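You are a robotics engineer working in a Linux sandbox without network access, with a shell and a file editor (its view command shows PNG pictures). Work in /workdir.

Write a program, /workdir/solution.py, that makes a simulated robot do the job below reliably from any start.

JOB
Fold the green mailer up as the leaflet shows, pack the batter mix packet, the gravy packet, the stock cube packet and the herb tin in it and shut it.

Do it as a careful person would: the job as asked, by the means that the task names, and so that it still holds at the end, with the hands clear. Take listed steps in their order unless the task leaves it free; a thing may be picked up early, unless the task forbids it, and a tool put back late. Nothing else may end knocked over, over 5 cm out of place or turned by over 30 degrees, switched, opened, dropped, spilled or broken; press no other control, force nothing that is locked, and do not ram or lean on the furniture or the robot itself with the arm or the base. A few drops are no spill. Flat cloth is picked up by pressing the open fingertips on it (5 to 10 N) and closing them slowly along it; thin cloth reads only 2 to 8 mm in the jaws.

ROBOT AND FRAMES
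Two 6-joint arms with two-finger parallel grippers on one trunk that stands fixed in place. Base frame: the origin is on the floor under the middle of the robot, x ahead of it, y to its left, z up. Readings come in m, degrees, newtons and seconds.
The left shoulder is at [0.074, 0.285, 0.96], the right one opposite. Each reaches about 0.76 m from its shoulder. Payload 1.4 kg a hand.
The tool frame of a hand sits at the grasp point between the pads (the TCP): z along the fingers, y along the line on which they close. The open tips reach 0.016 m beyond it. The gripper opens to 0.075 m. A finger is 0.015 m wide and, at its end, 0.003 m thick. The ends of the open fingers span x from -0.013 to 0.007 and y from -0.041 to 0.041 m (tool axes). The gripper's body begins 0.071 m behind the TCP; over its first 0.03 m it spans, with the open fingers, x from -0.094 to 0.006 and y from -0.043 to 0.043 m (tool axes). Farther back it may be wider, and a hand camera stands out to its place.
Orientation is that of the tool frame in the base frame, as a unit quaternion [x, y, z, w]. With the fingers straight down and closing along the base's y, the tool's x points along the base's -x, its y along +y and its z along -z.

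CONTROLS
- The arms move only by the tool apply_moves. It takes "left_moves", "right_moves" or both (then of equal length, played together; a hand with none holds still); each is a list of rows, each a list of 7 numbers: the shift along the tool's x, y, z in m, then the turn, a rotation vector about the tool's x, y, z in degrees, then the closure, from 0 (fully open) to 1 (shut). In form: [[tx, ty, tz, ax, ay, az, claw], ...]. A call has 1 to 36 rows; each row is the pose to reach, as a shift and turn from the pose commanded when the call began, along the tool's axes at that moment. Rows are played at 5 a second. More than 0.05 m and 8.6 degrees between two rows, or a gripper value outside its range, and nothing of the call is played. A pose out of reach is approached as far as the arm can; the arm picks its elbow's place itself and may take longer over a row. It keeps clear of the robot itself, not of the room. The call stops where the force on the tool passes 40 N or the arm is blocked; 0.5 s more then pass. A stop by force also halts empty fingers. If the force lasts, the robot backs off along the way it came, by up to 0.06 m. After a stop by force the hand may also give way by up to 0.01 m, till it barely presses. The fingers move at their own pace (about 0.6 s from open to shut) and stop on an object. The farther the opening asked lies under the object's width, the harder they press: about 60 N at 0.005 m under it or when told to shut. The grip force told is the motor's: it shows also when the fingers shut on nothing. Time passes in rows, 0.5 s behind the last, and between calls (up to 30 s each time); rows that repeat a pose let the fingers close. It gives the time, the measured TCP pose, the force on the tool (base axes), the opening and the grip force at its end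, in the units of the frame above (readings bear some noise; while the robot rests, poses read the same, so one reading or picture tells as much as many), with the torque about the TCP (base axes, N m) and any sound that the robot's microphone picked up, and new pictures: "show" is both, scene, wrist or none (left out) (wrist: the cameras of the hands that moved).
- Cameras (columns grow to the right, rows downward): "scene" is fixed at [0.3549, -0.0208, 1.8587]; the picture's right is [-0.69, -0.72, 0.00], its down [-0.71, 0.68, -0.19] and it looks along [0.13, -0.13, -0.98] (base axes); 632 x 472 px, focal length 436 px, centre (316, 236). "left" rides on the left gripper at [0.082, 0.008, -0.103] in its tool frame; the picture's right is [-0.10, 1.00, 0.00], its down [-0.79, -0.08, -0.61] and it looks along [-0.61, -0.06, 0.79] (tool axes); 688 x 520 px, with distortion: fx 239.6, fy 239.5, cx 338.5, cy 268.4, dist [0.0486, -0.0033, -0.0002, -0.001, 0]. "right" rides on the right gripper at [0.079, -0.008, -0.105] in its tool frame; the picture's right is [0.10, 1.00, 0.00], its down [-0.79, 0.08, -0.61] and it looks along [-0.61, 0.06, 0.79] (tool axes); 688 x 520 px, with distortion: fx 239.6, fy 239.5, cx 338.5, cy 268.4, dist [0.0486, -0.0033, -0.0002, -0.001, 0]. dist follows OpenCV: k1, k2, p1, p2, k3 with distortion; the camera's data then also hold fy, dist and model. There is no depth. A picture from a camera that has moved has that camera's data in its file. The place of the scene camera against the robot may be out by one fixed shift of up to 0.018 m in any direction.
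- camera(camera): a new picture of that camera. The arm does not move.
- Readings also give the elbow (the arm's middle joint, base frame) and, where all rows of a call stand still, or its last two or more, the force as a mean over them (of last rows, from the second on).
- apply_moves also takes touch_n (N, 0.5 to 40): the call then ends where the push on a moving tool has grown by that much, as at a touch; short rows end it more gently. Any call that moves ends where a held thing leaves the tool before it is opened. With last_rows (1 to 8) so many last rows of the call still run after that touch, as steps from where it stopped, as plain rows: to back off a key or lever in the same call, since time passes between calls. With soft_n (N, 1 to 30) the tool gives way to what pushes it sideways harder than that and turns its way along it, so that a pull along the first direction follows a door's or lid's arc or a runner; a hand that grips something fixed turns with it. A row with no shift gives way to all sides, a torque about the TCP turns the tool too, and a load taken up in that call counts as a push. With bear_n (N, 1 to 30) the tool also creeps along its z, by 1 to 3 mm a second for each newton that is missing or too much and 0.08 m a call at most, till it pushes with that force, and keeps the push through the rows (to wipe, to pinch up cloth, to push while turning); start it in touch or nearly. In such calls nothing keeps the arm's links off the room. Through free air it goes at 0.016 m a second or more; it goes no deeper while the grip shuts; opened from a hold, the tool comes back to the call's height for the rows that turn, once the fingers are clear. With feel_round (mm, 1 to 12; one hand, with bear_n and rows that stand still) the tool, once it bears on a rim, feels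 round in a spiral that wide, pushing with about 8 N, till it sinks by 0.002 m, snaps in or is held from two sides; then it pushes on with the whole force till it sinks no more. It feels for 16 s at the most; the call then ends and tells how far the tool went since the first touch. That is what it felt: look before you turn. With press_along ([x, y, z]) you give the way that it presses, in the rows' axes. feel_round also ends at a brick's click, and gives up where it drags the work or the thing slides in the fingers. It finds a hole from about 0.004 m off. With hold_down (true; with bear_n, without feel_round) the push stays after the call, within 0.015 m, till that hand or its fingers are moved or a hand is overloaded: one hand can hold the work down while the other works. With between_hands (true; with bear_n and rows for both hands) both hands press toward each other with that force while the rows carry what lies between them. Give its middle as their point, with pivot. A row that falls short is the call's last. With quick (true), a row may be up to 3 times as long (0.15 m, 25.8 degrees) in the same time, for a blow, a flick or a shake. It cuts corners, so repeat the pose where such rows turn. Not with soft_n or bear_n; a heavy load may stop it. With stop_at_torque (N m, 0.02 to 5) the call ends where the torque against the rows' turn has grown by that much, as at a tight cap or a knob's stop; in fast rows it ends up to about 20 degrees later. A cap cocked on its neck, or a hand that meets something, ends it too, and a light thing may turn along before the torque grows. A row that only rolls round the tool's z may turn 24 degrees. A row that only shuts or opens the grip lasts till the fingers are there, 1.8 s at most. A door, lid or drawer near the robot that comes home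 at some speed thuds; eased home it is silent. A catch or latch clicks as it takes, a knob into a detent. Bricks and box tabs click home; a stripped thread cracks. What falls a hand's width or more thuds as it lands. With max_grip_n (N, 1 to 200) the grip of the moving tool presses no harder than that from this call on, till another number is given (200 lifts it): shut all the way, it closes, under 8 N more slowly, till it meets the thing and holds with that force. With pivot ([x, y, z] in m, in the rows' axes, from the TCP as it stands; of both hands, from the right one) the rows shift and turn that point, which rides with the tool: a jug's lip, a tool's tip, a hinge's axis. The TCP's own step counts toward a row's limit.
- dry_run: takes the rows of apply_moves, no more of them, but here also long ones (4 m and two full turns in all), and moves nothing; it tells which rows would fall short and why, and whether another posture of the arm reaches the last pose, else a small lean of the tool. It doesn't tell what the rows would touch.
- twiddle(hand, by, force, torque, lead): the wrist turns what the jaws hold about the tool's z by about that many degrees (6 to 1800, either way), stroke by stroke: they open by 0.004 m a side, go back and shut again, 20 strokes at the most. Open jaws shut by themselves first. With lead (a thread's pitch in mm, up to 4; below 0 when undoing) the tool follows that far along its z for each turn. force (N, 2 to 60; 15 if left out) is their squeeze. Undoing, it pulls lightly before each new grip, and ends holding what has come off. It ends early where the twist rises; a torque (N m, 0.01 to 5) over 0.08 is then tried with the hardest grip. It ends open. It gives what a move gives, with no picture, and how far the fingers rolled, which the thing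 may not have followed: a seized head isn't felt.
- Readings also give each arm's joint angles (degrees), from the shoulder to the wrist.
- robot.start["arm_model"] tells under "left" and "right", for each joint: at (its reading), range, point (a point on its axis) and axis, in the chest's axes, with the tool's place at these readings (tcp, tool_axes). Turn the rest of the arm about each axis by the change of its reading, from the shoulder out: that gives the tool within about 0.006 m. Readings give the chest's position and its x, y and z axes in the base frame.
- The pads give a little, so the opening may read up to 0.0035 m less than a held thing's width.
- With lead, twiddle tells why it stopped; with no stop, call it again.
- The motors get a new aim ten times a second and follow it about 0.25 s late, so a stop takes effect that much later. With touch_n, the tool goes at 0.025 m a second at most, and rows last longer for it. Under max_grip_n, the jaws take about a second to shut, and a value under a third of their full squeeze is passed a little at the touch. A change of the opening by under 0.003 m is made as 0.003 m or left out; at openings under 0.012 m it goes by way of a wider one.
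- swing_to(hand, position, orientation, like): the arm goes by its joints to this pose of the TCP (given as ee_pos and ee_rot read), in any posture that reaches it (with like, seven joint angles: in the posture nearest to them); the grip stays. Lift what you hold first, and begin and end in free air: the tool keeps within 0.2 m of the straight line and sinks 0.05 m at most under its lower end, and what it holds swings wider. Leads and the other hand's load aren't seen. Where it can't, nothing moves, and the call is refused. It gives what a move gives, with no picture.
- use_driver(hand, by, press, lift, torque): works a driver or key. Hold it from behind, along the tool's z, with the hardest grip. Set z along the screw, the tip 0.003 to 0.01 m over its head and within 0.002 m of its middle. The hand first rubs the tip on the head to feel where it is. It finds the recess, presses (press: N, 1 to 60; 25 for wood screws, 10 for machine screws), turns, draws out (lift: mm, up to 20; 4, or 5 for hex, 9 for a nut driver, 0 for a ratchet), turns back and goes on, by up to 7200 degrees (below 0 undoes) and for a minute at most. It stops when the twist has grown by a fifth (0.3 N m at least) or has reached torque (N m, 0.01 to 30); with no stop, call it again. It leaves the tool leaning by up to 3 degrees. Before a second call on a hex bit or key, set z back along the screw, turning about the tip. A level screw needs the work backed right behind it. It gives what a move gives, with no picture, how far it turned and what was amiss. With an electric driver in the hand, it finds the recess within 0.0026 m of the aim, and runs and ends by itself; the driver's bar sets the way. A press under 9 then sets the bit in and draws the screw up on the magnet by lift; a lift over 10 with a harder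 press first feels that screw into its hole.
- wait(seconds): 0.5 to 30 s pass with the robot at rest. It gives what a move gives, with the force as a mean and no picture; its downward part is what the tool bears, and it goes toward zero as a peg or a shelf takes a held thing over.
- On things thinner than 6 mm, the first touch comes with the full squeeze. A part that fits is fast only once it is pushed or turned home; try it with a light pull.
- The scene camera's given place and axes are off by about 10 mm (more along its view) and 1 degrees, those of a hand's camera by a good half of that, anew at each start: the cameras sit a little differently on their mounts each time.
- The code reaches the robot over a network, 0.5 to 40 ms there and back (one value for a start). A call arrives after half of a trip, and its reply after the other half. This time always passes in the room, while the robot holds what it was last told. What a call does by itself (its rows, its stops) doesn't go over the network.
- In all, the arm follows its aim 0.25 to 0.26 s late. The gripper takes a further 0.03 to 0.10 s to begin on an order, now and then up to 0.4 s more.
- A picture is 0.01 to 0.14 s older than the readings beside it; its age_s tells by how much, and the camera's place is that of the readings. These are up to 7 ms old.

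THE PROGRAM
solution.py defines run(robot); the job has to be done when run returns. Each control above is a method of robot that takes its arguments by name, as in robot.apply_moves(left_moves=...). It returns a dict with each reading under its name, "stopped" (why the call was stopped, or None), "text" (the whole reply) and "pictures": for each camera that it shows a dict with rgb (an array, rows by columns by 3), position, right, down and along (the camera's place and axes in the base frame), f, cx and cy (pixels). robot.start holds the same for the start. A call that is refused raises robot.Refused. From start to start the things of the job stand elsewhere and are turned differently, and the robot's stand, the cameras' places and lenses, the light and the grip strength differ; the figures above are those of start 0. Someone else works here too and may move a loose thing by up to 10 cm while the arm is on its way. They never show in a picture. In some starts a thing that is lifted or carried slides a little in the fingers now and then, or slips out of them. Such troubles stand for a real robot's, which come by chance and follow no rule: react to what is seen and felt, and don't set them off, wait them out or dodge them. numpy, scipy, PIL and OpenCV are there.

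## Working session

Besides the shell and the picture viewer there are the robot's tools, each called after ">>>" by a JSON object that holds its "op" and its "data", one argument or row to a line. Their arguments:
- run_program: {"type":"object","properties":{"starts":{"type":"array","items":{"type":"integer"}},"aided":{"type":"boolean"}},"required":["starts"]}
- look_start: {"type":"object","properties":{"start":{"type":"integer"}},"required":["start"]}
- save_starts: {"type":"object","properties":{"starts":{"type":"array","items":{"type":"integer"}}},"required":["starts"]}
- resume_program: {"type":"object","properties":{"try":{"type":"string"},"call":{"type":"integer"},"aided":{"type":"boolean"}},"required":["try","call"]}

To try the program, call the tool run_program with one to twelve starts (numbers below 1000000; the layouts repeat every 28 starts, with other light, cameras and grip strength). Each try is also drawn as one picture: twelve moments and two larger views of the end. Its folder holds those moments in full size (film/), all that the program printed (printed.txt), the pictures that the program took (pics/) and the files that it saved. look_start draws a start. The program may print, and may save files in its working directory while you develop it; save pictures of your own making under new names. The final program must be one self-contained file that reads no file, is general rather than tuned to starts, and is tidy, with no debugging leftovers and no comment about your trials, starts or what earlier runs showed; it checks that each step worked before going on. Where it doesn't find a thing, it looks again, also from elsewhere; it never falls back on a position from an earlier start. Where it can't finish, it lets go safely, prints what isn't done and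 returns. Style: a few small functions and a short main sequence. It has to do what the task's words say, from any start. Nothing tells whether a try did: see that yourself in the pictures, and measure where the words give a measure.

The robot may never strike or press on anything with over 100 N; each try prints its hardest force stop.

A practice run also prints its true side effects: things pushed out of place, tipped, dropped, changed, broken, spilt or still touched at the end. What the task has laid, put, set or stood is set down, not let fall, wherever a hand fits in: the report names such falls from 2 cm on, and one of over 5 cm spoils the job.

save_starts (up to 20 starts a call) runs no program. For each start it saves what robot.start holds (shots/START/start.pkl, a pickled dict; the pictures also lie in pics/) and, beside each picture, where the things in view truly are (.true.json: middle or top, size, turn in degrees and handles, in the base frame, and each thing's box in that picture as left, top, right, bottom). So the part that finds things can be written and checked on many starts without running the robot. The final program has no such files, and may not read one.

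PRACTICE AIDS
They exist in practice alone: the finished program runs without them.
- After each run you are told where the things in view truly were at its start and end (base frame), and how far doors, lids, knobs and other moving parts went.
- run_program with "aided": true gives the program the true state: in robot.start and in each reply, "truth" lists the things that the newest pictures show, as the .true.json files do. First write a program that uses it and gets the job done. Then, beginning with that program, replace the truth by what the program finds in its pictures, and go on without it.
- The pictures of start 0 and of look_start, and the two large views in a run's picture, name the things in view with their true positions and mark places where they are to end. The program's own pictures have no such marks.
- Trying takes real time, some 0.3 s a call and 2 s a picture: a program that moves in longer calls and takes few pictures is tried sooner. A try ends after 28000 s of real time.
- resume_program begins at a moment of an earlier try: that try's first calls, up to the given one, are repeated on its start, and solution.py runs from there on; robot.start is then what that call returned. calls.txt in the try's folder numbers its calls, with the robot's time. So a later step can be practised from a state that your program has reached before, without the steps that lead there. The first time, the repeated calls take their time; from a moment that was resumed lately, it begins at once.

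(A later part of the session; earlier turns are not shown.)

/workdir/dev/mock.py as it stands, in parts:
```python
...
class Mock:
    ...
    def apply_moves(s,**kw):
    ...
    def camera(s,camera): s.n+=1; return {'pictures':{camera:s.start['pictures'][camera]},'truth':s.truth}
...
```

```bash
cd /workdir; cat src/d_rig.py
```

```text
# ---------------------------------------------------------------- moving the arms

Aim = namedtuple('Aim', 'place rot gap force', defaults=[None] * 4)
NO_FORCE = vec(0, 0, 0)
WATCHING = {'left': Aim(vec(-170, -10, 170), lean(150, 10, 35), 0),
            'right': Aim(vec(200, -40, 150), lean(160, 170, 30), 0)}


def between(a, b, share):
    return Aim(a.place + share * (b.place - a.place), blend(a.rot, b.rot, share),
               a.gap + share * (b.gap - a.gap), a.force + share * (b.force - a.force))


def shifted(aim, shift):
    return aim._replace(place=aim.place + shift)


def rows_needed(a, b, step, turn_step, force_step):
    return int(1 + 0.999 * max(np.linalg.norm(b.place - a.place) / step,
                               np.linalg.norm(turn_between(a.rot, b.rot)) / turn_step,
                               np.linalg.norm(b.force - a.force) / force_step))


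def in_rows(starts, paths, *limits):
    """Cut the arms' paths into equally many rows. What an aim leaves out stays as it was."""
    rows = [starts]
    for k in range(max(map(len, paths.values()))):
        last = rows[-1]
        aims = {arm: Aim(*(old if new is None else np.array(new, float)
                           for old, new in zip(last[arm], path[min(k, len(path) - 1)])))
                for arm, path in paths.items()}
        count = max(rows_needed(last[arm], aims[arm], *limits) for arm in aims)
        rows += [{arm: between(last[arm], aims[arm], (n + 1) / count) for arm in aims} for n in range(count)]
    return rows[1:]


class Arm:
    """Leads a point of the tool through aims in the mailer's frame. An aim's force is what the point should exert."""

    def __init__(self, rig, hand):
        self.rig, self.hand, self.side, self.post = rig, hand, SIDE[hand], WATCHING[hand]
        self.point, self.gap, self.adrift = FINGERTIP, min(self.opening(), FULL_GAP), False
        self.start_afresh()

    def start_afresh(self):
        self.joints = self.reading()
        self.told = Aim(*read_pose(self.rig.reply, self.hand), self.gap, NO_FORCE)
        self.force, self.trend, self.trim, self.anchor = NO_FORCE, np.zeros(6), np.zeros(6), None

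    @property
    def other(self):
        return self.rig.arms[OTHER[self.hand]]

    def mirrored(self, x, y, z):
        """A place on this arm's side of the mailer."""
        return vec(self.side * x, y, z)

    def reading(self):
        return read_joints(self.rig.reply, self.hand)

    def opening(self):
        return self.rig.reply[self.hand + '_finger_gap'] * 1000

    def is_pressing(self):
        return self.force.any()

    def is_carrying(self):
        return self.gap == 0 and self.opening() > 10

    def errors(self, joints):
        return self.rig.tracker.joint_errors(self.hand, joints)

    def aim_at(self, joints):
        pose, axes = posture(self.hand, joints + self.errors(joints)), self.rig.axes()
        return Aim(self.rig.from_base(pose.tcp + pose.rot @ self.point), axes.T @ pose.rot, self.gap, self.force @ axes)

    def aim(self):
        return self.aim_at(self.joints)

    def felt_place(self):
        return self.aim_at(self.reading()).place

    def felt_support(self):
        return self.rig.reply[self.hand + '_contact_force'][2]

    def from_shoulder(self, place):
        """How far off a place is, and in which direction."""
        away = place - self.rig.from_base(vec(60, -300 * self.side, 0))
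        return np.hypot(*away[:2]), atan(away[1], away[0])

    def plain_joints(self, aim):
        return joints_for(self.hand, self.rig.to_base(aim.place - aim.rot @ self.point), self.rig.axes() @ aim.rot)

    def joints_at(self, aim):
        return nearest_joints(self.hand, self.rig.to_base(aim.place), self.rig.axes() @ aim.rot, self.point, self.errors)

    def lead_with(self, across=0.0):
        """Lead the middle between the fingertips from now on, or a point that far toward one of them."""
        self.point = FINGERTIP + vec(0, across, 0)

    def levers(self):
        pose = posture(self.hand, self.joints)
        return np.cross(pose.axes, pose.tcp + pose.rot @ self.point - pose.points)

    def order(self, aim):
        """The pose to ask for, so that the soft, sticky joints bring the point to the aim."""
        joints = self.joints_at(aim)
        self.trend = np.clip(self.trend + np.clip((joints - self.joints) / 0.3, -1, 1), -1, 1)
        self.joints, self.gap, self.force = joints, aim.gap, self.rig.axes() @ aim.force
        return self.exerting(self.force)

    def exerting(self, force):
        friction = vec(0.35, 0.5 + 0.09 * abs(weight_torques(self.hand, self.joints)[1]), 0.6, 0.7, 0.65, 0.6)
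        asked = self.joints + friction * self.trend + self.levers() @ force / JOINT_STIFFNESS + self.trim
        return Aim(*posture(self.hand, np.clip(asked, JOINT_LOW, JOINT_HIGH))[:2], self.gap, NO_FORCE)

    def hold_fast(self):
        """Keep the mailer here, against the other hand's pushes, till this hand is moved."""
        self.anchor = read_pose(self.rig.reply, self.hand)[0]

    def resist_drift(self):
        drift = (read_pose(self.rig.reply, self.hand)[0] - self.anchor) * LEVEL
        self.force = np.clip(self.force - 0.2 * (drift - np.clip(drift, -1, 1)), vec(-8, -8, -30), 8)

    def catch_up(self, most):
        """Ask for more where a joint trails, up to what makes a force of `most`."""
        limit = most * np.linalg.norm(self.levers(), axis=1) / JOINT_STIFFNESS + 0.7
        self.trim = np.clip(self.trim + 0.7 * (self.joints - self.reading()), -limit, limit)

    def row(self, order):
        shift = (order.place - self.told.place) @ self.told.rot / 1000
        return np.r_[shift, turn_between(self.told.rot, order.rot), np.clip(1 - order.gap / FULL_GAP, 0, 1)].tolist()

    def move(self, *aims, **options):
        self.rig.move({self: aims}, **options)

    def grip(self, gap, force=None, rows=6):
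        """Move the fingers alone."""
        self.gap = gap
        self.rig.play([{self: self.told._replace(gap=gap)}] * rows, force)

    def stay(self):
        """Tell the arm to stay where it is, so that it is known again what it was last told."""
        read = [self.rig.reply[self.hand + name] for name in ('_ee_pos', '_ee_rot', '_joint angles')]
        try:
            self.rig.robot.swing_to(hand=self.hand, position=read[0], orientation=read[1], like=read[2])
            self.adrift = False
        except self.rig.robot.Refused:
            self.adrift = True

    def crowding(self, aims, with_others=True):
        """A measure of how near the arm comes to its limits, the table and the trunk, the mailer and the other arm."""
        shape, total = self.rig.tracker.shape(), 0
        others, other_radii = arm_balls(self.other.hand, self.other.joints, self.other.gap)
        for aim in aims:
            joints = self.plain_joints(aim)
            middles, radii = arm_balls(self.hand, joints, FULL_GAP if self.is_carrying() else aim.gap)
            distances = [middles[:, 2] - TABLE - 25, box_distance(middles, *TRUNK)]
            if with_others:
                distances += [shape.distance(middles), np.min(cdist(middles, others) - other_radii, axis=1)]
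            room = np.min(distances - radii, axis=1)
            total += np.sum(np.maximum(25 - room, 0) ** 2) + 2 * np.clip(5 - joint_room(joints), 0, 14) ** 2
        return total

    def route(self, places, goal):
        """Aims through the places, the tool turning on the way as its joints would."""
        way = np.cumsum([0, *np.linalg.norm(np.diff(places, axis=0), axis=1) + 1])
        change = self.joints_at(goal) - self.joints
        shares = np.union1d(np.linspace(0, 1, int(2 + max(way[-1] / 35, abs(change).max() / 12))), way / way[-1])
        return [Aim(vec(*(np.interp(share * way[-1], way, column) for column in np.transpose(places))),
                    self.aim_at(self.joints + share * change).rot, goal.gap if share > 0.3 else self.gap, NO_FORCE)
                for share in shares[1:]]

    def travel(self, goal):
        """Go through free air by the roomiest of a few ways."""
        start, end = self.aim().place, goal.place
        aside = self.mirrored(max(230, *self.side * vec(start[0], end[0])), -30, max(140, (start[2] + end[2]) / 2))
        wide = [vec(aside[0] + 70 * self.side, y, z + 40) for _, y, z in (start, end)]
        ways = [[], [aside], [start + 60 * UP, aside], [aside, end + 60 * UP], wide]
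        for height in max(start[2], end[2]) + vec(0, 40, 90):
            ways.append([vec(*start[:2], height), vec(*end[:2], height)])
        routes = [self.route([start, *way, end], goal) for way in ways]
        touched = self.rig.touched
        self.move(*min(routes, key=lambda aims: self.crowding(aims) + 10 * len(aims)), step=40, turn_step=7.5, hold=2)
        self.rig.touched = touched

    def approach(self, goal):
        """Go near the work, and take a closer look from there."""
        self.travel(goal)
        self.rig.glance(self.hand)

    def withdraw(self, gap=None, shift=75 * UP):
        """Ease off, let go, and draw back."""
        self.move(Aim(force=NO_FORCE), force_step=6, hold=2)
        if gap:
            self.grip(gap, rows=3)
        self.move(shifted(self.aim(), shift), hold=0)

    def stand_back(self, farther=0):
        self.lead_with()
        self.travel(shifted(self.post, farther * self.mirrored(1, 0, 0.7)))
        if self.adrift:
            self.stay()
            self.start_afresh()


class Rig:
    """The robot, and what it knows of the mailer."""

    def __init__(self, robot):
        self.robot, self.reply = robot, robot.start
        self.tracker, self.touched, self.unsure = Tracker(), False, []
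        self.spot, self.table_edge = None, 0
        self.listening_to, self.clicks, self.set_in = None, Counter(), {}
        self.arms = {hand: Arm(self, hand) for hand in SIDE}
        self.left, self.right = self.arms.values()

    def axes(self):
        return rz(self.tracker.frame()[1])

    def to_base(self, place):
        return self.tracker.frame()[0] + place @ self.axes().T

    def from_base(self, place):
        return (place - self.tracker.frame()[0]) @ self.axes()

    def local(self, aim):
        """An aim in the base frame, with its height taken from the table, as one in the mailer's frame."""
        return aim._replace(place=self.from_base(aim.place + TABLE * UP), rot=self.axes().T @ aim.rot)

    def angle(self, crease):
        return self.tracker[crease][0]

    def shape(self, changes=()):
        """The mailer in its own frame, with some of its creases at other angles."""
        return Shape({**self.tracker.angles(), **dict(changes)})

    def view(self, camera):
        return View(camera, self.robot.camera(camera=camera)['pictures'][camera], self.reply)

    def lens(self, view):
        eye, axes = self.tracker.lens(view)[0]
        return Lens(self.from_base(eye), self.axes().T @ axes)

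    def expect(self, crease, angle):
        """Take a crease to be at this angle, till the next full look has tried the others too."""
        self.tracker.assume(crease, angle, 8)
        self.unsure.append(crease)

    def glance(self, hand):
        view = self.view(hand)
        if not self.tracker.update([view], [], self.touched):
            self.touched = True
            self.look()
        self.touched = False
        return view

    def look(self):
        """Fit the model to new pictures from the scene camera and from each hand that isn't pressing."""
        views = [self.view('scene')] + [self.view(hand) for hand, arm in self.arms.items() if not arm.is_pressing()]
        if not self.tracker.update(views, self.unsure, self.touched):
            raise Stopped("the pictures don't show the mailer as expected")
        self.touched, self.unsure = False, []
        return views

    def wait(self, seconds):
        self.note(self.robot.wait(seconds=seconds))

    def note(self, reply):
        self.reply = reply
        self.clicks[self.listening_to] += reply.get('heard', '').count('click')

    def send(self, orders, grip):
        """Send rows of orders. Gives those that were left undone, and why."""
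        paths = {arm: [row[arm] for row in orders] for arm in orders[0]}
        orders = in_rows({arm: arm.told for arm in paths}, paths, 48, 8.4, 1)
        while orders:
            moves = {arm.hand + '_moves': [arm.row(row[arm]) for row in orders[:36]] for arm in paths}
            self.note(self.robot.apply_moves(**moves, **{'max_grip_n': grip} if grip else {}))
            trouble = self.reply['stopped'] or ''.join(re.findall('out of reach.*', self.reply['text']))
            if trouble:
                rows = [*map(int, re.findall(r'row (\d+)', trouble)), len(orders)]
                return orders[min(rows) - 1:], trouble
            for arm in paths:
                arm.told = orders[:36][-1][arm]
            orders = orders[36:]
        return [], None

    def play(self, orders, grip=None):
        """Play rows of orders, going on after a passing hitch: card that gives in the jaws reads as a lost grip."""
        for _ in range(4):
            wanted = {arm: arm.told for arm in self.arms.values()}
            orders, trouble = self.send(orders, grip)
            if not trouble:
                return
            if self.reply['stopped']:
                orders = [{**wanted, **row} for row in orders]
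                self.left.adrift = self.right.adrift = True
            else:
                for arm in orders[0]:
                    arm.stay()
            for arm, order in orders[0].items():
                arm.told = Aim(*read_pose(self.reply, arm.hand), order.gap, NO_FORCE)
            if 'left the tool' not in trouble and 'out of reach' not in trouble:
                break
        for arm in orders[0]:
            arm.start_afresh()
        raise Stopped(trouble)

    def move(self, paths, step=25, turn_step=5, force_step=2, hold=1, track=0, most=4, keep=False, grip=None):
        """Lead the arms along their paths. With `track`, make up for their lag after every so many rows."""
        rows = in_rows({arm: arm.aim() for arm in paths}, paths, step, turn_step, force_step)
        rows += rows[-1:] * hold
        self.touched = True
        for arm in paths:
            arm.trim, arm.anchor = arm.trim * bool(track or keep), None
        holders = [arm for arm in self.arms.values() if arm.anchor is not None and not grip]
        for first in range(0, len(rows), track or len(rows)):
            self.play([{**{arm: arm.order(aim) for arm, aim in row.items()},
                        **{arm: arm.exerting(arm.force - arm.other.force * LEVEL) for arm in holders}}
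                       for row in rows[first:][:track or None]], grip)
            for arm in paths if track else ():
                arm.catch_up(most)
            for arm in holders:
                arm.resist_drift()
```

```bash
cd /workdir; grep -n "^def \|^# ---" src/e_fold.py; sed -n '1,/^def fold_flaps/p' src/e_fold.py | sed -n '/front wall/,$p' | head -230; cat src/g_main.py
```

```text
3:# ---------------------------------------------------------------- finding and placing the mailer
14:def repeat(rig, done, action, *arguments, tries=3):
31:def until(rig, done, action, *arguments):
37:def look_it_over(rig):
56:def let_go(rig):
65:def survey(rig):
82:def free_spot(tracker, views):
99:def lies_at(rig, spot):
104:def toward(rig, spot, share):
110:def reaching(arm, place):
117:def touch_down(rig, aims):
124:def note_table_edge(rig, arm):
135:def slide_blank(rig, effort):
177:def carry_mailer(rig, spot, effort):
190:def bring_to(rig, spot):
194:# ---------------------------------------------------------------- holding the mailer
196:def bear_down(arm, aim, force):
205:def press_on(arm, aim, force):
211:def on_front(arm, x, angle):
216:def grip_front(arm, x, force):
225:def hold_floor(rig, place, rot, gap=0):
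230:def tip_up(arm, pivot, angle):
238:# ---------------------------------------------------------------- the front and back walls
240:def expect_wall(rig, wall):
247:def pinch_up_wing(rig, effort):
268:def hold_floor_for_back(rig):
272:def lift_lid(rig, effort):
292:def lift_front_edge(rig, effort):
316:def raise_front(rig, effort):
344:def raise_back(rig, effort):
377:# ---------------------------------------------------------------- ears and wings
391:def fold_flap(arm, name, effort):
413:def crease_wing(arm, name):
431:def fold_flaps(rig, arm, names, effort):
444:def fold_in(rig, arm, flaps):
449:def fold_on_both_sides(rig, flaps):
455:def fold_wings(rig):
460:# ---------------------------------------------------------------- the side walls
465:def room_by_wing(arm):
469:def flatten_wing(rig, effort):
480:def set_back(rig, arm, effort):
497:def hold_for_side(arm):
511:def pushing_side(arm, outer, top, inner, tilt, gap=0, force=0):
519:def expect_side(arm, *angles):
525:def crease_side(rig, arm, effort):
548:def is_curled(arm):
552:def roll_side(rig, arm):
571:def astride_wall(arm, height, tilt, gap):
575:def squeeze_side(rig, arm):
589:def press_side_home(rig, arm, effort):
598:def fold_side(rig, arm, effort):
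620:def side_is_home(rig, hand):
624:def fold_side_walls(rig):
634:# ---------------------------------------------------------------- the tuck flap and the lid
640:def hold_right_wall(rig):
653:def lid_lowered(rig):
657:def crease_tuck(rig, effort):
680:def press_lid_home(rig):
687:def swing_lid_shut(rig, effort):
724:def shut_lid(rig):
    """Take the front wall by its top, hold it upright and press it down."""
    arm.lead_with()
    arm.approach(shifted(on_front(arm, x, arm.rig.angle('front')), 75 * UP)._replace(gap=38))
    arm.move(on_front(arm, x, arm.rig.angle('front')), step=15, track=3)
    arm.grip(0, 50)
    arm.move(on_front(arm, x, 89)._replace(force=-force * UP), force_step=3)


def hold_floor(rig, place, rot, gap=0):
    if not rig.right.is_pressing():
        press_on(rig.right, Aim(vec(*place, CARD), rot, gap), 19)


def tip_up(arm, pivot, angle):
    """Lift the gripped front wall, so that the mailer tips about a line across it. Gives the aim that sets it down."""
    held, line = arm.aim(), vec(0, pivot, 0)
    arm.move(Aim(force=NO_FORCE), Aim(line + rx(-angle) @ (held.place - line), rx(-angle) @ held.rot),
             step=12, force_step=5, track=4, hold=2)
    return held


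# ---------------------------------------------------------------- the front and back walls

def expect_wall(rig, wall):
    """Folding a wall far over bends its ears back."""
    rig.expect(wall, 89)
    for hand in SIDE:
        rig.expect(f'{hand} {wall} ear', -28)


def pinch_up_wing(rig, effort):
    """Stand one finger behind the flat left wing's crease, and prise its edge up with the other."""
    def tipped(angle):
        return turn([0, angle, 0]) @ lean(90, 90, 20)

    arm, press, squeeze = rig.left, 16 + 2.5 * effort, 11 + 1.7 * effort
    arm.lead_with(FULL_GAP / 2)
    arm.approach(Aim(vec(-161, 208, 60), tipped(-2), FULL_GAP))
    touch_down(rig, {arm: Aim(vec(-161, 208, 0))})
    arm.lead_with(-20)
    arm.move(Aim(force=-press * UP), force_step=4)
    arm.grip(0, squeeze)
    arm.lead_with(-arm.opening() / 2)
    arm.move(Aim(force=vec(0.35 * squeeze, 0, -press)), Aim(rot=tipped(48)), turn_step=2.5)
    rig.expect('left wing', 20)
    arm.grip(FULL_GAP, rows=3)
    start = arm.aim().place
    arm.move(Aim(force=NO_FORCE), Aim(start + vec(-10, 0, 30), tipped(22)), Aim(start + 70 * UP, tipped(0)),
             force_step=5, hold=0)


def hold_floor_for_back(rig):
    hold_floor(rig, (40, -13), lean(130, 130, 32), 46)


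def lift_lid(rig, effort):
    """Slip a finger under the lifted wing and swing the lid up once, so that it stays off the table."""
    def at(angle):
        bearing = np.interp(angle, [10, 50], [40, 15])
        return Aim(vec(-105, 66.5 + 145 * cos(angle), 3 + 145 * sin(angle)), lean(90 + bearing, bearing, 64))

    until(rig, lambda: rig.angle('left wing') > 14, pinch_up_wing)
    arm, rot = rig.left, at(0).rot
    hold_floor_for_back(rig)
    arm.lead_with(-np.sign(rot[2, 1]) * FULL_GAP / 2)
    arm.approach(Aim(vec(-165, 170, 70), rot, FULL_GAP))
    arm.move(Aim(vec(-165, 170, 22)))
    arm.move(Aim(vec(-160, 175, 4)), step=5, track=2, most=2)
    arm.move(Aim(vec(-108, 212, 4)), step=8, track=3, most=2)
    rig.expect('back', 35)
    arm.move(*map(at, range(6, 79 + 6 * effort, 6)), step=16, track=3)
    rig.wait(3)
    arm.move(at(60), at(45), at(28), Aim(at(28).place + vec(-80, -20, 0)), hold=0)


def lift_front_edge(rig, effort):
    """Rock the blank onto its raised lid, prop the front edge up with a finger, and press the floor down again."""
    def at(angle, force):
        edge = vec(-36, -66.5 - 65 * cos(angle), 65 * sin(angle))
        rot = lean(0, 90, np.interp(angle, [25, 70], [30, 10]))
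        return Aim(edge + np.interp(angle, [25, 70], [27, 14]) * rot[:, 2], rot, FULL_GAP, vec(0, force, 0))

    until(rig, lambda: rig.angle('back') > 26, lift_lid)
    let_go(rig)
    rig.right.stand_back()
    arm, on_floor = rig.left, Aim(vec(53, -10, CARD), lean(90, 180, 42), 0)
    arm.lead_with(-FULL_GAP / 2)
    arm.approach(Aim(vec(-36, -140, 110), lean(0, 90, 15), FULL_GAP))
    press_on(rig.right, Aim(vec(80, 115, CARD), lean(60, 135, 42), 0), 3)
    rig.right.withdraw()
    arm.move(Aim(vec(-36, -120, 55), at(25, 0).rot), at(25, 0), step=12, track=3)
    rig.right.move(shifted(on_floor, 70 * UP))
    rig.expect('front', 35)
    bear_down(rig.right, on_floor, 19)
    arm.move(*(at(angle, 5) for angle in np.linspace(25, 72 + 4 * effort, 5)), step=8, track=3, hold=3)
    arm.move(at(45, 0), Aim(at(45, 0).place + vec(0, -20, 60)), step=15, hold=0)
    rig.right.withdraw()


def raise_front(rig, effort):
    """Get a finger under the lifted edge and push the wall far past upright, as it springs back."""
    def at(angle, clear=0.0):
        rot = lean(0, 45, np.interp(angle, [45, 135], [6, 25]))
        if angle > 85:
            return Aim(vec(-30, -66.5 - 54 * cos(angle - 2), 1.5 + 54 * sin(angle - 2)), rot, FULL_GAP, NO_FORCE)
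        edge = vec(-30, -67.5 - clear - 65 * cos(angle), 1.5 + 65 * sin(angle))
        return Aim(edge + 12 * rot[:, 2], rot, FULL_GAP, NO_FORCE)

    def pushing(angle):
        way = angle + np.interp(angle, [15, 70], [45, 0])
        return at(angle)._replace(force=np.interp(angle, [30, 60, 100, 150], [8, 4, 3, 6]) * vec(0, sin(way), cos(way)))

    until(rig, lambda: rig.angle('front') > 16, lift_front_edge)
    arm = rig.left
    hold_floor(rig, (22, 33), lean(105, 178, 42))
    arm.lead_with(-FULL_GAP / 2)
    arm.approach(shifted(at(rig.angle('front'), 10), 55 * UP))
    start = min(rig.angle('front'), 85)
    arm.move(at(start, 10), step=12, track=3)
    arm.move(at(start)._replace(force=vec(0, 6, 0)), step=5)
    expect_wall(rig, 'front')
    arm.move(*map(pushing, np.linspace(start + 5, 151 + 2 * effort, 16)), step=10, track=2, most=5, hold=3)
    rig.wait(3)
    arm.move(*map(at, (130, 100, 85, 70)), Aim(at(70, 5).place + 50 * UP), step=15, force_step=4, hold=0)
    rig.right.withdraw()


def raise_back(rig, effort):
    """Reach under the lid and push it over toward the front wall, then press the back wall itself down."""
    def at(angle, x=-78, lever=120, press=0):
        bearing = np.interp(angle, [20, 60, 120], [25, 10, 0])
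        return Aim(vec(x, 66.5 + lever * cos(angle), 3 + lever * sin(angle)),
                   lean(90 + bearing, bearing, np.interp(angle, [90, 130, 145], [58, 48, 28])), 0,
                   press * vec(0, 0.1, -1))

    def swing(start, end, **options):
        arm.move(*(at(angle, lever=np.interp(angle, [20, 65, 134], [120, 145, 105]))
                   for angle in np.linspace(start, end, 9)[1:]), **options)

    bring_to(rig, rig.spot)
    until(rig, lambda: rig.angle('back') > 16, lift_lid)
    arm, start = rig.left, max(rig.angle('back') - 17, 8)
    hold_floor_for_back(rig)
    arm.approach(shifted(at(start, -180), 35 * UP))
    arm.move(at(start, -175), at(start), step=8, track=3)
    rig.expect('back', 60)
    swing(start, 103, step=18, track=3, hold=12)
    swing(103, 45)
    rig.right.withdraw()
    hold_floor(rig, (160, -25), lean(100, 180, 34))
    swing(45, 134, step=18, track=3)
    expect_wall(rig, 'back')
    arm.move(at(137, -55, 82, 3), at(140, -35, 56, 6), at(151 + 2 * effort, -35, 54, 11),
             step=8, turn_step=6, track=2, most=5, hold=3)
    rig.wait(3)
    arm.move(at(130, -45, 60), at(100, -60, 80), at(75, -78, 100), Aim(at(72, -190).place + 20 * UP, lean(115, 25, 50)),
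             force_step=4, hold=0)
    rig.right.withdraw()


# ---------------------------------------------------------------- ears and wings

FLAPS = {   # where a finger pushes each flap and how far; the tool's first and last lean, and the angles between them
    'left front ear': ((-149, -90.5), 154, lean(170, 0, 10), lean(170, 0, 10), (25, 140)),
    'right front ear': ((149, -90.5), 154, lean(180, 180, 30), lean(180, 180, 30), (25, 140)),
    'left back ear': ((-149, 88), 154, lean(110, 15, 42), lean(160, 90, 40), (25, 140)),
    'right back ear': ((149, 88), 163, lean(90, 180, 42), lean(48, 115, 39), (0, 90)),
    'left wing': ((-136, 195), 152, lean(110, 15, 38), lean(140, 80, 42), (25, 140)),
    'right wing': ((136, 195), 161, lean(90, 180, 42), lean(55, 115, 42), (25, 140)),
}
EARS, FOLDED_IN = ('back ear', 'front ear'), 83
WATCHING_WING = Aim(vec(170, -10, 170), lean(30, 170, 35), 0)


def fold_flap(arm, name, effort):
    """Push a flap round its crease, far enough to spring back to a right angle."""
    rig, (spot, farthest, first_lean, last_lean, turning) = arm.rig, FLAPS[name]

    def at(angle, clear=5):
        shape = rig.shape({name: angle, 'lid': lid + is_wing * np.interp(angle, [90, 155], [0, -18])})
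        place, crease = shape.point(name, *spot, -clear), shape.hinges[CREASES.index(name)][1]
        return Aim(place + crease * max(24 - place[2], 0) / crease[2],
                   blend(first_lean, last_lean, np.interp(angle, turning, (0, 1))), 0)

    start, lid, is_wing = rig.angle(name), rig.angle('lid'), 'wing' in name
    behind = shifted(at(start), -34 * rig.shape({name: max(start - 8, 0)}).inward(name) * LEVEL)
    arm.approach(shifted(behind, -70 * first_lean[:, 2]))
    arm.move(behind, step=20, track=2, hold=0)
    rig.expect(name, 90)
    rig.tracker.loosen('lid', 6 * is_wing)
    arm.move(*map(at, np.linspace(start - 4, farthest + 3 * effort, 12)), step=13, turn_step=8, track=2, hold=2)
    rig.wait(3)
    arm.move(*map(at, range(133, 84, -16)), step=20, turn_step=8, hold=0)
    arm.move(shifted(arm.aim(), 25 * UP - 55 * arm.aim().rot[:, 2]), hold=0)


def crease_wing(arm, name):
    """Take a wing by its faces and twist it forward. A push on the uncreased wing might fold the lid instead."""
    def at(angle, gap=0):
        inward = 90 + (90 - angle) * arm.side
        return Aim(rig.shape({name: angle}).point(name, arm.side * 119, 200),
                   rx(rig.angle('lid')) @ lean(inward, inward, 36), gap)

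    rig = arm.rig
    astride = at(rig.angle(name), 46)
    arm.approach(shifted(astride, arm.mirrored(65, 0, 45)))
    arm.move(astride, step=15, track=3)
    arm.grip(0, 40)
    rig.expect(name, 42)
    arm.move(*map(at, (25, 45, 65, 85)), turn_step=7, track=3, hold=3)
    arm.move(at(50), turn_step=8)
    arm.withdraw(30, -60 * arm.aim().rot[:, 2])


def fold_flaps(rig, arm, names, effort):


# ---------------------------------------------------------------- the job

STEPS = (
    ('find the mailer', survey),
    ('lay it within reach', lambda rig: repeat(rig, lambda: lies_at(rig, rig.spot), slide_blank, tries=5)),
    ('fold the front wall', lambda rig: until(rig, lambda: rig.angle('front') > 84, raise_front)),
    ('fold the back wall', lambda rig: until(rig, lambda: rig.angle('back') > 82, raise_back)),
    ('fold the ears in', lambda rig: fold_on_both_sides(rig, EARS)),
    ('fold the side walls', fold_side_walls),
    ('pack the packets and the tin', pack),
    ("fold the lid's wings", fold_wings),
    ('fold the tuck flap and shut the lid', shut_lid),
)


def run(robot):
    rig = Rig(robot)
    for number, (_, step) in enumerate(STEPS):
        try:
            step(rig)
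        except (Unfinished, Stopped, robot.Refused) as trouble:
            print(f'Gave up ({trouble}). Not done:', '; '.join(name for name, _ in STEPS[number:]))
            let_go(rig)
            return
    print('The mailer is folded, packed and shut.')
```

```bash
cd /workdir; awk '$2>170{printf "%s@%s%s ", $1,$2,($4=="apply_moves"?"":":" substr($4,1,3))}' runs/143_start201/calls.txt; echo; grep -n "^==" runs/144_start201/log.txt | head -12
```

```text
117@170.2 118@171.1 119@172.2 120@173.3 121@174.4 122@175.5 123@176.6 124@177.7 125@178.6 126@180.9 127@182.1 128@182.9 129@183.9 130@184.8 131@185.7 132@187.4 133@188.5 134@189.6 135@190.8 136@192.1 137@193.0 138@195.1 139@197.1 140@198.2 141@203.9 142@207.7 143@207.7:cam 144@207.7:cam 145@207.7:cam 146@211.8 147@211.8:cam 148@213.1 149@214.2 150@215.1 151@216.0 152@216.9 153@218.6 154@224.4 155@224.4:cam 156@225.6 157@226.8 158@228.1 159@229.0 160@229.9 161@230.8 162@231.8 163@232.7 164@233.6 165@234.5 166@235.4 167@236.3 168@237.2 169@240.7:wai 170@243.4 171@245.1 172@246.2 173@252.6 174@256.0 175@256.0:cam 176@256.0:cam 177@256.0:cam 178@258.3 179@263.7 180@263.7:cam 181@264.9 182@266.1 183@268.0 184@268.9 185@269.8 186@270.8 187@271.7 188@272.6 189@273.3 190@274.4 191@275.7 192@276.8 193@281.8 194@282.9 195@282.9:cam 196@283.0:cam 197@283.0:cam 198@285.7 199@287.0 200@287.0:cam 201@287.1:cam 202@287.1:cam 203@292.8 204@294.2 205@294.2:cam 206@294.2:cam 207@294.2:cam 208@302.7 209@304.2 210@304.2:cam 211@304.2:cam 212@304.2:cam 
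4:== #18 STEP lay it within reach t=26 real=34
5:== #18 slide_blank 0 t=26 real=34
11:== #36 slide_blank 1 t=52 real=62
29:== #63 STEP fold the front wall t=84 real=119
30:== #63 raise_front 0 t=84 real=119
31:== #63 lift_front_edge 0 t=84 real=119
32:== #63 lift_lid 0 t=84 real=119
33:== #63 pinch_up_wing 0 t=84 real=119
80:== #177 STEP fold the back wall t=259 real=384
81:== #177 raise_back 0 t=259 real=384
82:== #177 carry_mailer 0 t=259 real=384
106:== #258 STEP fold the ears in t=361 real=561
```

```bash
cd /workdir; sed -n 1,215p src/e_fold.py; bash dev/seg.sh 144_start201 170 200
```

```text
# ---------------------------------------------------------------- finding and placing the mailer

SQUARE_ON = -90.0
BEST_SPOT = vec(385, 180, TABLE)
SURVEY = (
    {'left': ((340, 370, 130), (-90, -90, 15)), 'right': ((350, -60, 130), (90, 90, 15))},
    {'left': ((330, 300, 150), (0, 0, 20)), 'right': ((330, -10, 140), (20, 60, 30))},
    {'left': ((390, 280, 120), (80, -90, 40)), 'right': ((390, 20, 120), (-40, 80, 42))},
)


def repeat(rig, done, action, *arguments, tries=3):
    """Do something, with more effort each time, till new pictures show that it is done. Tells whether they do.

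    A hand that the action leaves pressing goes on holding the mailer.
    """
    for effort in range(tries):
        if done():
            return True
        try:
            action(rig, *arguments, effort)
        except Stopped as stop:
            print(f'Stopped in {action.__name__}: {stop}')
            let_go(rig)
        look_it_over(rig)
    return done()


def until(rig, done, action, *arguments):
    """Repeat something that the job can't go on without."""
    if not repeat(rig, done, action, *arguments, tries=5):
        raise Unfinished(action.__name__.replace('_', ' ') + " didn't work")


def look_it_over(rig):
    """Look at the mailer and, if it doesn't show as expected, again from farther off and with its walls in doubt."""
    arms = [rig.left, rig.right]
    for farther in (0, 45, 80, 20):
        try:
            for arm in arms:
                if not arm.is_pressing():
                    arm.stand_back(farther)
            expected = rig.tracker.frame()[0]
            rig.look()
            if np.linalg.norm(rig.from_base(expected)) < 70:
                return
        except Stopped:
            let_go(rig)
            arms.reverse()
            rig.unsure += ['back', 'front']
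    raise Unfinished("the mailer isn't to be seen")


def let_go(rig):
    for arm in rig.arms.values():
        if arm.is_pressing() or arm.crowding([arm.aim()]) > 200:
            place, rot = arm.aim()[:2]
            rise = max(210 - place[2], 20) if place[2] > 110 else 20
            with suppress(Stopped):
                arm.withdraw(min(arm.opening() + 27, FULL_GAP) * (arm.opening() > 1), rise * UP - 70 * rot[:, 2])


def survey(rig):
    """Find the mailer, and look at it from several sides to learn the arms' errors."""
    rig.tracker.assume('place', [*BEST_SPOT[:2], SQUARE_ON], vec(20, 20, 5))
    views = []
    for poses in 2 * SURVEY:
        with suppress(Stopped):
            for hand, (place, leaning) in poses.items():
                rig.arms[hand].travel(rig.local(Aim(vec(*place), lean(*leaning), 0)))
            if not views:
                rig.tracker.locate([rig.view(camera) for camera in ('scene', *SIDE)], 260, 180)
            views += rig.look()
        if len(views) == 3 * len(SURVEY):
            rig.spot = free_spot(rig.tracker, views)
            return
    raise Unfinished("the mailer isn't to be seen")


def free_spot(tracker, views):
    """A place for the flat mailer in good reach of both arms and clear of what isn't bare table."""
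    grid = np.array([(x, y, TABLE) for x in range(310, 740, 8) for y in range(-110, 420, 8)])
    votes = np.zeros(len(grid))
    for view in views:
        lens = tracker.lens(view)[0]
        seen = view.shows(lens, tracker.balls(view), grid) & (tracker.shape().distance(grid) > 10)
        columns, rows = np.int32(view.pixels(lens, grid[seen])).T
        warmth = np.log(view.rgb[rows, columns] + 10.0) @ vec(1, 0, -1)
        if seen.any():
            votes[seen] += np.where(warmth < np.percentile(warmth, 65) - 0.22, 1, -1)
    taken = grid[votes > 0]
    spots = [BEST_SPOT + vec(x, y, 0) for x in range(-18, 1, 6) for y in range(0, 81, 8)]
    return min(spots, key=lambda spot: np.sum(Shape({}, spot, SQUARE_ON).distance(taken) < 28)
               + np.linalg.norm(spot - BEST_SPOT) / 6)


def lies_at(rig, spot):
    origin, yaw = rig.tracker.frame()
    return np.linalg.norm(origin - spot) < 16 and cos(yaw - SQUARE_ON) > cos(5)


def toward(rig, spot, share):
    """The shift and turn that take the mailer a share of the way to a spot."""
    yaw = rig.tracker.frame()[1]
    return share * rig.from_base(spot), rz(share * atan(sin(SQUARE_ON - yaw), cos(SQUARE_ON - yaw)))


def reaching(arm, place):
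    """Shut fingers at a place, leaning clear of the trunk near the shoulder, and out for more reach far from it."""
    distance, bearing = arm.from_shoulder(place)
    roll = bearing + arm.side * np.interp(distance, [380, 480], [15, 0])
    return Aim(place, lean(roll, bearing, np.interp(distance, [290, 360, 420, 620], [-28, 0, 0, 42])), 0)


def touch_down(rig, aims):
    """Lower the fingertips onto the table. Gives the heights at which the arms feel it, allowing for their give."""
    rig.move({arm: [shifted(aim, 16 * UP)] for arm, aim in aims.items()}, step=18, track=3, hold=3)
    rig.move({arm: [aim, Aim(force=-6 * UP)] for arm, aim in aims.items()}, step=5, force_step=3, hold=2, keep=True)
    return {arm: arm.felt_place()[2] + 3 for arm in aims}


def note_table_edge(rig, arm):
    """Bear in mind where a fingertip found no table, and stop if that is news."""
    edge = rig.to_base(arm.aim().place)[0]
    if edge > rig.table_edge:
        rig.table_edge = edge + 10
        raise Stopped("a fingertip came down past the table's edge")


NOTCHES = vec(((-171, 69), (171, -69)), ((-171, -69), (171, 69)), ((-100, 261), (171, -69)), ((-171, -69), (100, 261)))


def slide_blank(rig, effort):
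    """Catch the flat blank between two fingertips in opposite notches, and slide it to its spot.

    A fingertip that trails wedges itself against the table, so it is led higher the more it trails.
    """
    def at(arm, notch, clear, height, share=0):
        shift, rot = toward(rig, rig.spot, share)
        return reaching(arm, shift + rot @ vec(*notch + clear * np.sign(notch), height))

    def lead(share, **options):
        rot = toward(rig, rig.spot, share)[1]
        rig.move({arm: [shifted(at(arm, notch, 0, table[arm], share), ahead[arm])._replace(
            force=rot @ vec(*-1.5 * np.sign(notch), -2.5))] for arm, notch in notches.items()}, **options)

    def awkwardness(arm, notch):
        aims = [at(arm, notch, 15, 50, share) for share in (0, 0.5, 1)]
        return arm.crowding(aims, False) + 300 * (rig.to_base(aims[0].place)[0] < rig.table_edge)

    pair = min(NOTCHES, key=lambda pair: sum(map(awkwardness, rig.arms.values(), pair)))
    notches = dict(zip(rig.arms.values(), pair))
    for arm, notch in notches.items():
        arm.travel(at(arm, notch, 14, 80))
    rig.look()
    table = touch_down(rig, {arm: at(arm, notch, 14, 0) for arm, notch in notches.items()})
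    for arm in notches:
        if arm.felt_support() < 4:
            note_table_edge(rig, arm)
            table[arm] = 2 * CARD
    ahead = dict.fromkeys(notches, vec(0, 0, 0))
    lead(0, step=5)
    way = max(np.linalg.norm(at(arm, notch, 0, 0, 1).place[:2] - notch) for arm, notch in notches.items())
    for share in np.minimum(np.arange(20, way + 70, 20) / way, 1):
        lead(share, step=7, hold=0)
        for arm in notches:
            lag = (arm.aim().place - arm.felt_place()) * LEVEL
            ahead[arm] = np.clip(0.4 * ahead[arm] + 0.5 * lag, -20, 20)
            ahead[arm][2] = 0.2 * max(np.linalg.norm(lag) - 12, 0)
    rig.move({arm: [at(arm, notch, 4, 12, 1)._replace(force=NO_FORCE), at(arm, notch, 10, 60, 1)]
              for arm, notch in notches.items()}, step=16, force_step=1.5, hold=0)
    rig.tracker.assume('place', [*rig.spot[:2], SQUARE_ON], vec(10, 10, 3))


def carry_mailer(rig, spot, effort):
    def carrying(held):
        return [Aim(shift + rot @ held.place + 2 * UP, rot @ held.rot, 0, NO_FORCE)
                for shift, rot in (toward(rig, spot, share) for share in (0, 0.5, 1))]

    arm = min(rig.arms.values(), key=lambda arm: arm.crowding(carrying(on_front(arm, 40, 90)), False) // 300)
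    arm.other.stand_back(max(arm.other.side * rig.from_base(spot)[0] - 100, 0))
    grip_front(arm, 40, 3)
    arm.move(*carrying(arm.aim()), step=10, turn_step=3, track=2, most=7 + effort, hold=3)
    rig.tracker.assume('place', [*spot[:2], SQUARE_ON], vec(10, 10, 3))
    arm.withdraw(gap=30)


def bring_to(rig, spot):
    repeat(rig, lambda: lies_at(rig, spot), carry_mailer, spot)


# ---------------------------------------------------------------- holding the mailer

def bear_down(arm, aim, force):
    """Lower the fingertips onto the card and keep pressing."""
    arm.move(Aim(aim.place + 10 * UP), step=15, track=3)
    if force > 10 and arm.joints[2] < 31:
        raise Stopped('the arm is stretched too far to press')
    arm.move(aim, Aim(force=-3 * UP), step=4, track=2, most=1.5)
    arm.move(Aim(force=-force * UP), force_step=4, hold=2, keep=True)


def press_on(arm, aim, force):
    arm.lead_with()
    arm.approach(shifted(aim, 40 * (UP - aim.rot[:, 2])))
    bear_down(arm, aim, force)


def on_front(arm, x, angle):
    inward = 90 + 90 * arm.side
    return Aim(Shape({'front': angle}).point('front', arm.side * x, -106.5), rx(90 - angle) @ lean(inward, inward, 31))


#170 raise_front l(-29 -91 99) e(0 2 -2) F(-1 0 -1) g75 F=88 LFe=-27 RFe=-27 
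#177 LOOK slr 0.92 at(397 179 -96) F~88/88 LFe~-27/-27 RFe~-29/-27
== #177 STEP fold the back wall t=259
== #177 raise_back 0 t=259
== #177 carry_mailer 0 t=259
#180 LOOK l 0.90 d(-1 0 0)
#182 grip_front l(-40 -65 42) e(0 3 0) F(0 1 1) g38 
#183 grip l(-40 -64 42) e(0 3 0) F(0 0 1) g2 M+(-2 4 0 t0)
#184 grip_front l(-40 -66 41) e(0 2 0) F(-1 -1 3) g2 
#189 carry_mailer l(-32 -81 43) e(0 1 0) F(-1 3 -1) g2 M+(-3 -13 7 t0) 
#197 LOOK slr 0.86 at(387 181 -89)
#199 LOOK r 0.92 d(1 0 -1)
```

```bash
cd /workdir; cat > solution.py <<'E'
def run(robot):
    r = robot.start
    print({k: r[k] for k in r if k.startswith('left') or k in ('stopped', 'clock')})
    for c in ('scene', 'left', 'right'):
        r = robot.camera(camera=c)
E
```

```text
(no output)
```

>>> {"op": "resume_program", "data": {
  "try": "143_start201",
  "call": 192,
  "aided": true
}}

```text
start 201: the program ran to its end; ended at 277 s after 3 calls; force stops 0; side effects: kit box front is still touched; picture: runs/145_start201/film.png
truly, at the start (base frame, m): green mailer middle [0.449, 0.132, 0.741], turned -125.0 degrees; batter mix packet middle [0.492, -0.162, 0.755], turned -18.0 degrees; green mailer inside top [0.453, 0.13, 0.743], turned -125.0 degrees; gravy packet middle [0.465, -0.231, 0.754], turned -23.0 degrees; stock cube packet middle [0.438, -0.3, 0.753], turned -19.0 degrees; herb tin middle [0.412, -0.369, 0.754], turned -24.0 degrees; green mailer right front ear middle [0.292, 0.077, 0.741], turned to -0.0 degrees (shut 90.0, open 0.0); small steel tray middle [0.453, -0.263, 0.746], turned -21.0 degrees; green mailer right outer wall middle [0.369, 0.016, 0.741], turned to 0.0 degrees (shut 90.0, open 0.0); green mailer right wall top middle [0.349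, -0.014, 0.741], turned to 0.0 degrees (shut 90.0, open 0.0); green mailer right inner wall middle [0.329, -0.043, 0.741], turned to 0.0 degrees (shut 90.0, open 0.0); green mailer front wall middle [0.368, 0.188, 0.741], turned to 0.0 degrees (shut 90.0, open 0.0); green mailer right back ear middle [0.453, -0.034, 0.741], turned to 0.0 degrees (shut 90.0, open 0.0); green mailer right lid wing middle [0.543, -0.08, 0.741], turned to 0.0 degrees (shut 90.0, open 0.0); green mailer back wall middle [0.531, 0.076, 0.741], turned to -0.0 degrees (shut 90.0, open 0.0); green mailer left front ear middle [0.445, 0.299, 0.741], turned to -0.0 degrees (shut 90.0, open 0.0)
truly, at the end (base frame, m): green mailer middle [0.379, 0.165, 0.776], turned -87.0 degrees; batter mix packet middle [0.492, -0.162, 0.755], turned -18.0 degrees; green mailer inside top [0.383, 0.165, 0.776], turned -87.0 degrees; gravy packet middle [0.465, -0.231, 0.754], turned -23.0 degrees; stock cube packet middle [0.438, -0.3, 0.753], turned -19.0 degrees; herb tin middle [0.412, -0.369, 0.754], turned -24.0 degrees; green mailer front wall middle [0.335, 0.163, 0.84], turned to 81.4 degrees (shut 90.0, open 0.0); green mailer left front ear middle [0.316, 0.294, 0.845], turned to -26.0 degrees (shut 90.0, open 0.0); green mailer right front ear middle [0.329, 0.031, 0.845], turned to -25.8 degrees (shut 90.0, open 0.0); green mailer left outer wall middle [0.372, 0.306, 0.776], turned to 0.1 degrees (shut 90.0, open 0.0); green mailer right inner wall middle [0.39, -0.047, 0.776], turned to 0.0 degrees (shut 90.0, open 0.0); green mailer right wall top middle [0.388, -0.012, 0.776], turned to 0.0 degrees (shut 90.0, open 0.0); green mailer right outer wall middle [0.386, 0.024, 0.776], turned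 to 0.0 degrees (shut 90.0, open 0.0); green mailer left wall top middle [0.371, 0.342, 0.776], turned to 0.2 degrees (shut 90.0, open 0.0); green mailer left inner wall middle [0.369, 0.377, 0.777], turned to 0.0 degrees (shut 90.0, open 0.0); green mailer back wall middle [0.469, 0.169, 0.742], turned to 31.8 degrees (shut 90.0, open 0.0)
truly, parts that move: green mailer right front ear turns from 90 (shut) to 0 (open) degrees: -0 at the start, -54.6 to -0 on the way, -25.8 at the end; green mailer right outer wall turns from 90 (shut) to 0 (open) degrees: 0 at the start, 0 to 0.3 on the way, 0 at the end; green mailer right wall top turns from 90 (shut) to 0 (open) degrees: 0 at the start, 0 to 0 on the way, 0 at the end; green mailer right inner wall turns from 90 (shut) to 0 (open) degrees: 0 at the start, 0 to 0 on the way, 0 at the end; green mailer front wall turns from 90 (shut) to 0 (open) degrees: 0 at the start, 0 to 154.2 on the way, 81.4 at the end; green mailer right back ear turns from 90 (shut) to 0 (open) degrees: 0 at the start, 0 to 0 on the way, 0 at the end; green mailer right lid wing turns from 90 (shut) to 0 (open) degrees: 0 at the start, 0 to 0 on the way, 0 at the end; green mailer back wall turns from 90 (shut) to 0 (open) degrees: -0 at the start, -0 to 75.9 on the way, 31.8 at the end
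{'stopped': None, 'clock': 276.8, 'left_ee_pos': [0.3346, 0.214, 0.8735], 'left_ee_rot': [0.696, 0.657, -0.172, 0.234], 'left_contact_force': [-0.1, -0.2, -0.8], 'left_ft_torque': [0.01, -0.03, 0.01], 'left_finger_gap': 0.0305, 'left_gripper_force': 0.1, 'left_joint angles': [6.8, 1.3, 0.0, 129.6, 40.1, 57.3, -83.9], 'left_elbow': [0.0859, 0.2966, 1.2241], "left joints allow a turn about the tool's z of": [30.0, -220.0]}
```

```bash
cd /workdir; cp sol_142.py solution.py; ls runs | tail -1; ls runs/$(ls runs | tail -1)/pics | grep png | tail -12 | tr '\n' ' '
```

```text
145_start201
227_scene.png 228_left.png 229_right.png 
```

```bash
cd /workdir; python3 - <<'E'
from PIL import Image
d='runs/145_start201/pics/'
s=Image.new('RGB',(688*2+632,520))
s.paste(Image.open(d+'228_left.png'),(0,0)); s.paste(Image.open(d+'229_right.png').crop((170,90,514,350)).resize((688,520),Image.LANCZOS),(688,0)); s.paste(Image.open(d+'227_scene.png'),(1376,0))
s.save('view/hang201.png')
E
```

```text
(no output)
```

View /workdir/view/hang201.png

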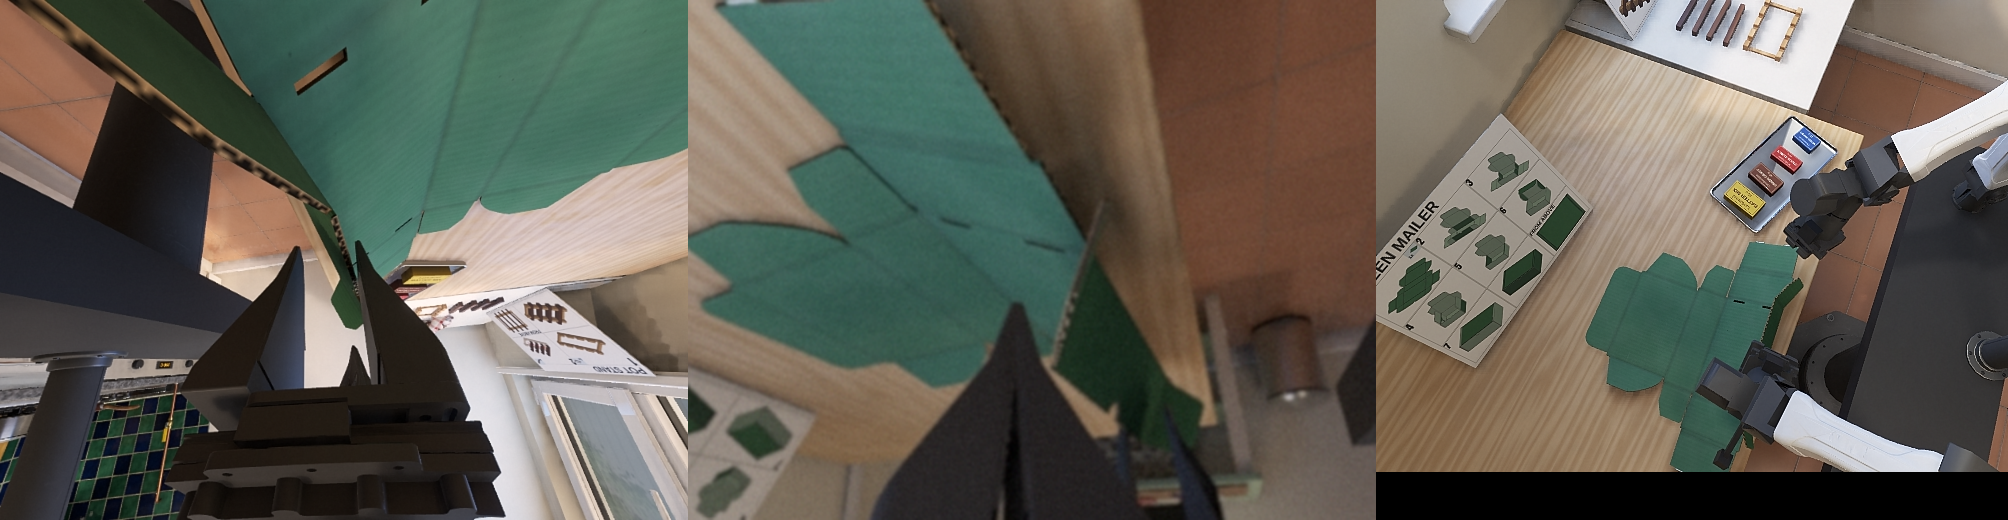

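```bash
cd /workdir; cat > solution.py <<'E'
import numpy as np
from scipy.spatial.transform import Rotation
def show(tag, r):
    t = {x['name']: x for x in r.get('truth', [])} if isinstance(r.get('truth'), list) else r.get('truth', {})
    fw = t.get('green mailer front wall', {})
    print(tag, r['left_ee_pos'], r['left_contact_force'], r['left_ft_torque'], r['left_finger_gap'], r['left_gripper_force'], r['stopped'], fw.get('middle'), fw.get('now'))
def run(robot):
    r = robot.start
    show('start', r)
    show('cam', robot.camera(camera='left'))
    R = Rotation.from_quat(r['left_ee_rot']).as_matrix()
    up = R.T @ [0, 0, 1]
    for g in (8, 16, 30):
        show('open', robot.apply_moves(left_moves=[[0, 0, 0, 0, 0, 0, 1 - g / 75]] * 3, show='wrist'))
    for k in range(2):
        show('up', robot.apply_moves(left_moves=[[*(up * 0.0125 * i), 0, 0, 0, 0.6] for i in (1, 2, 3)], show='wrist'))
E
```

```text
(no output)
```

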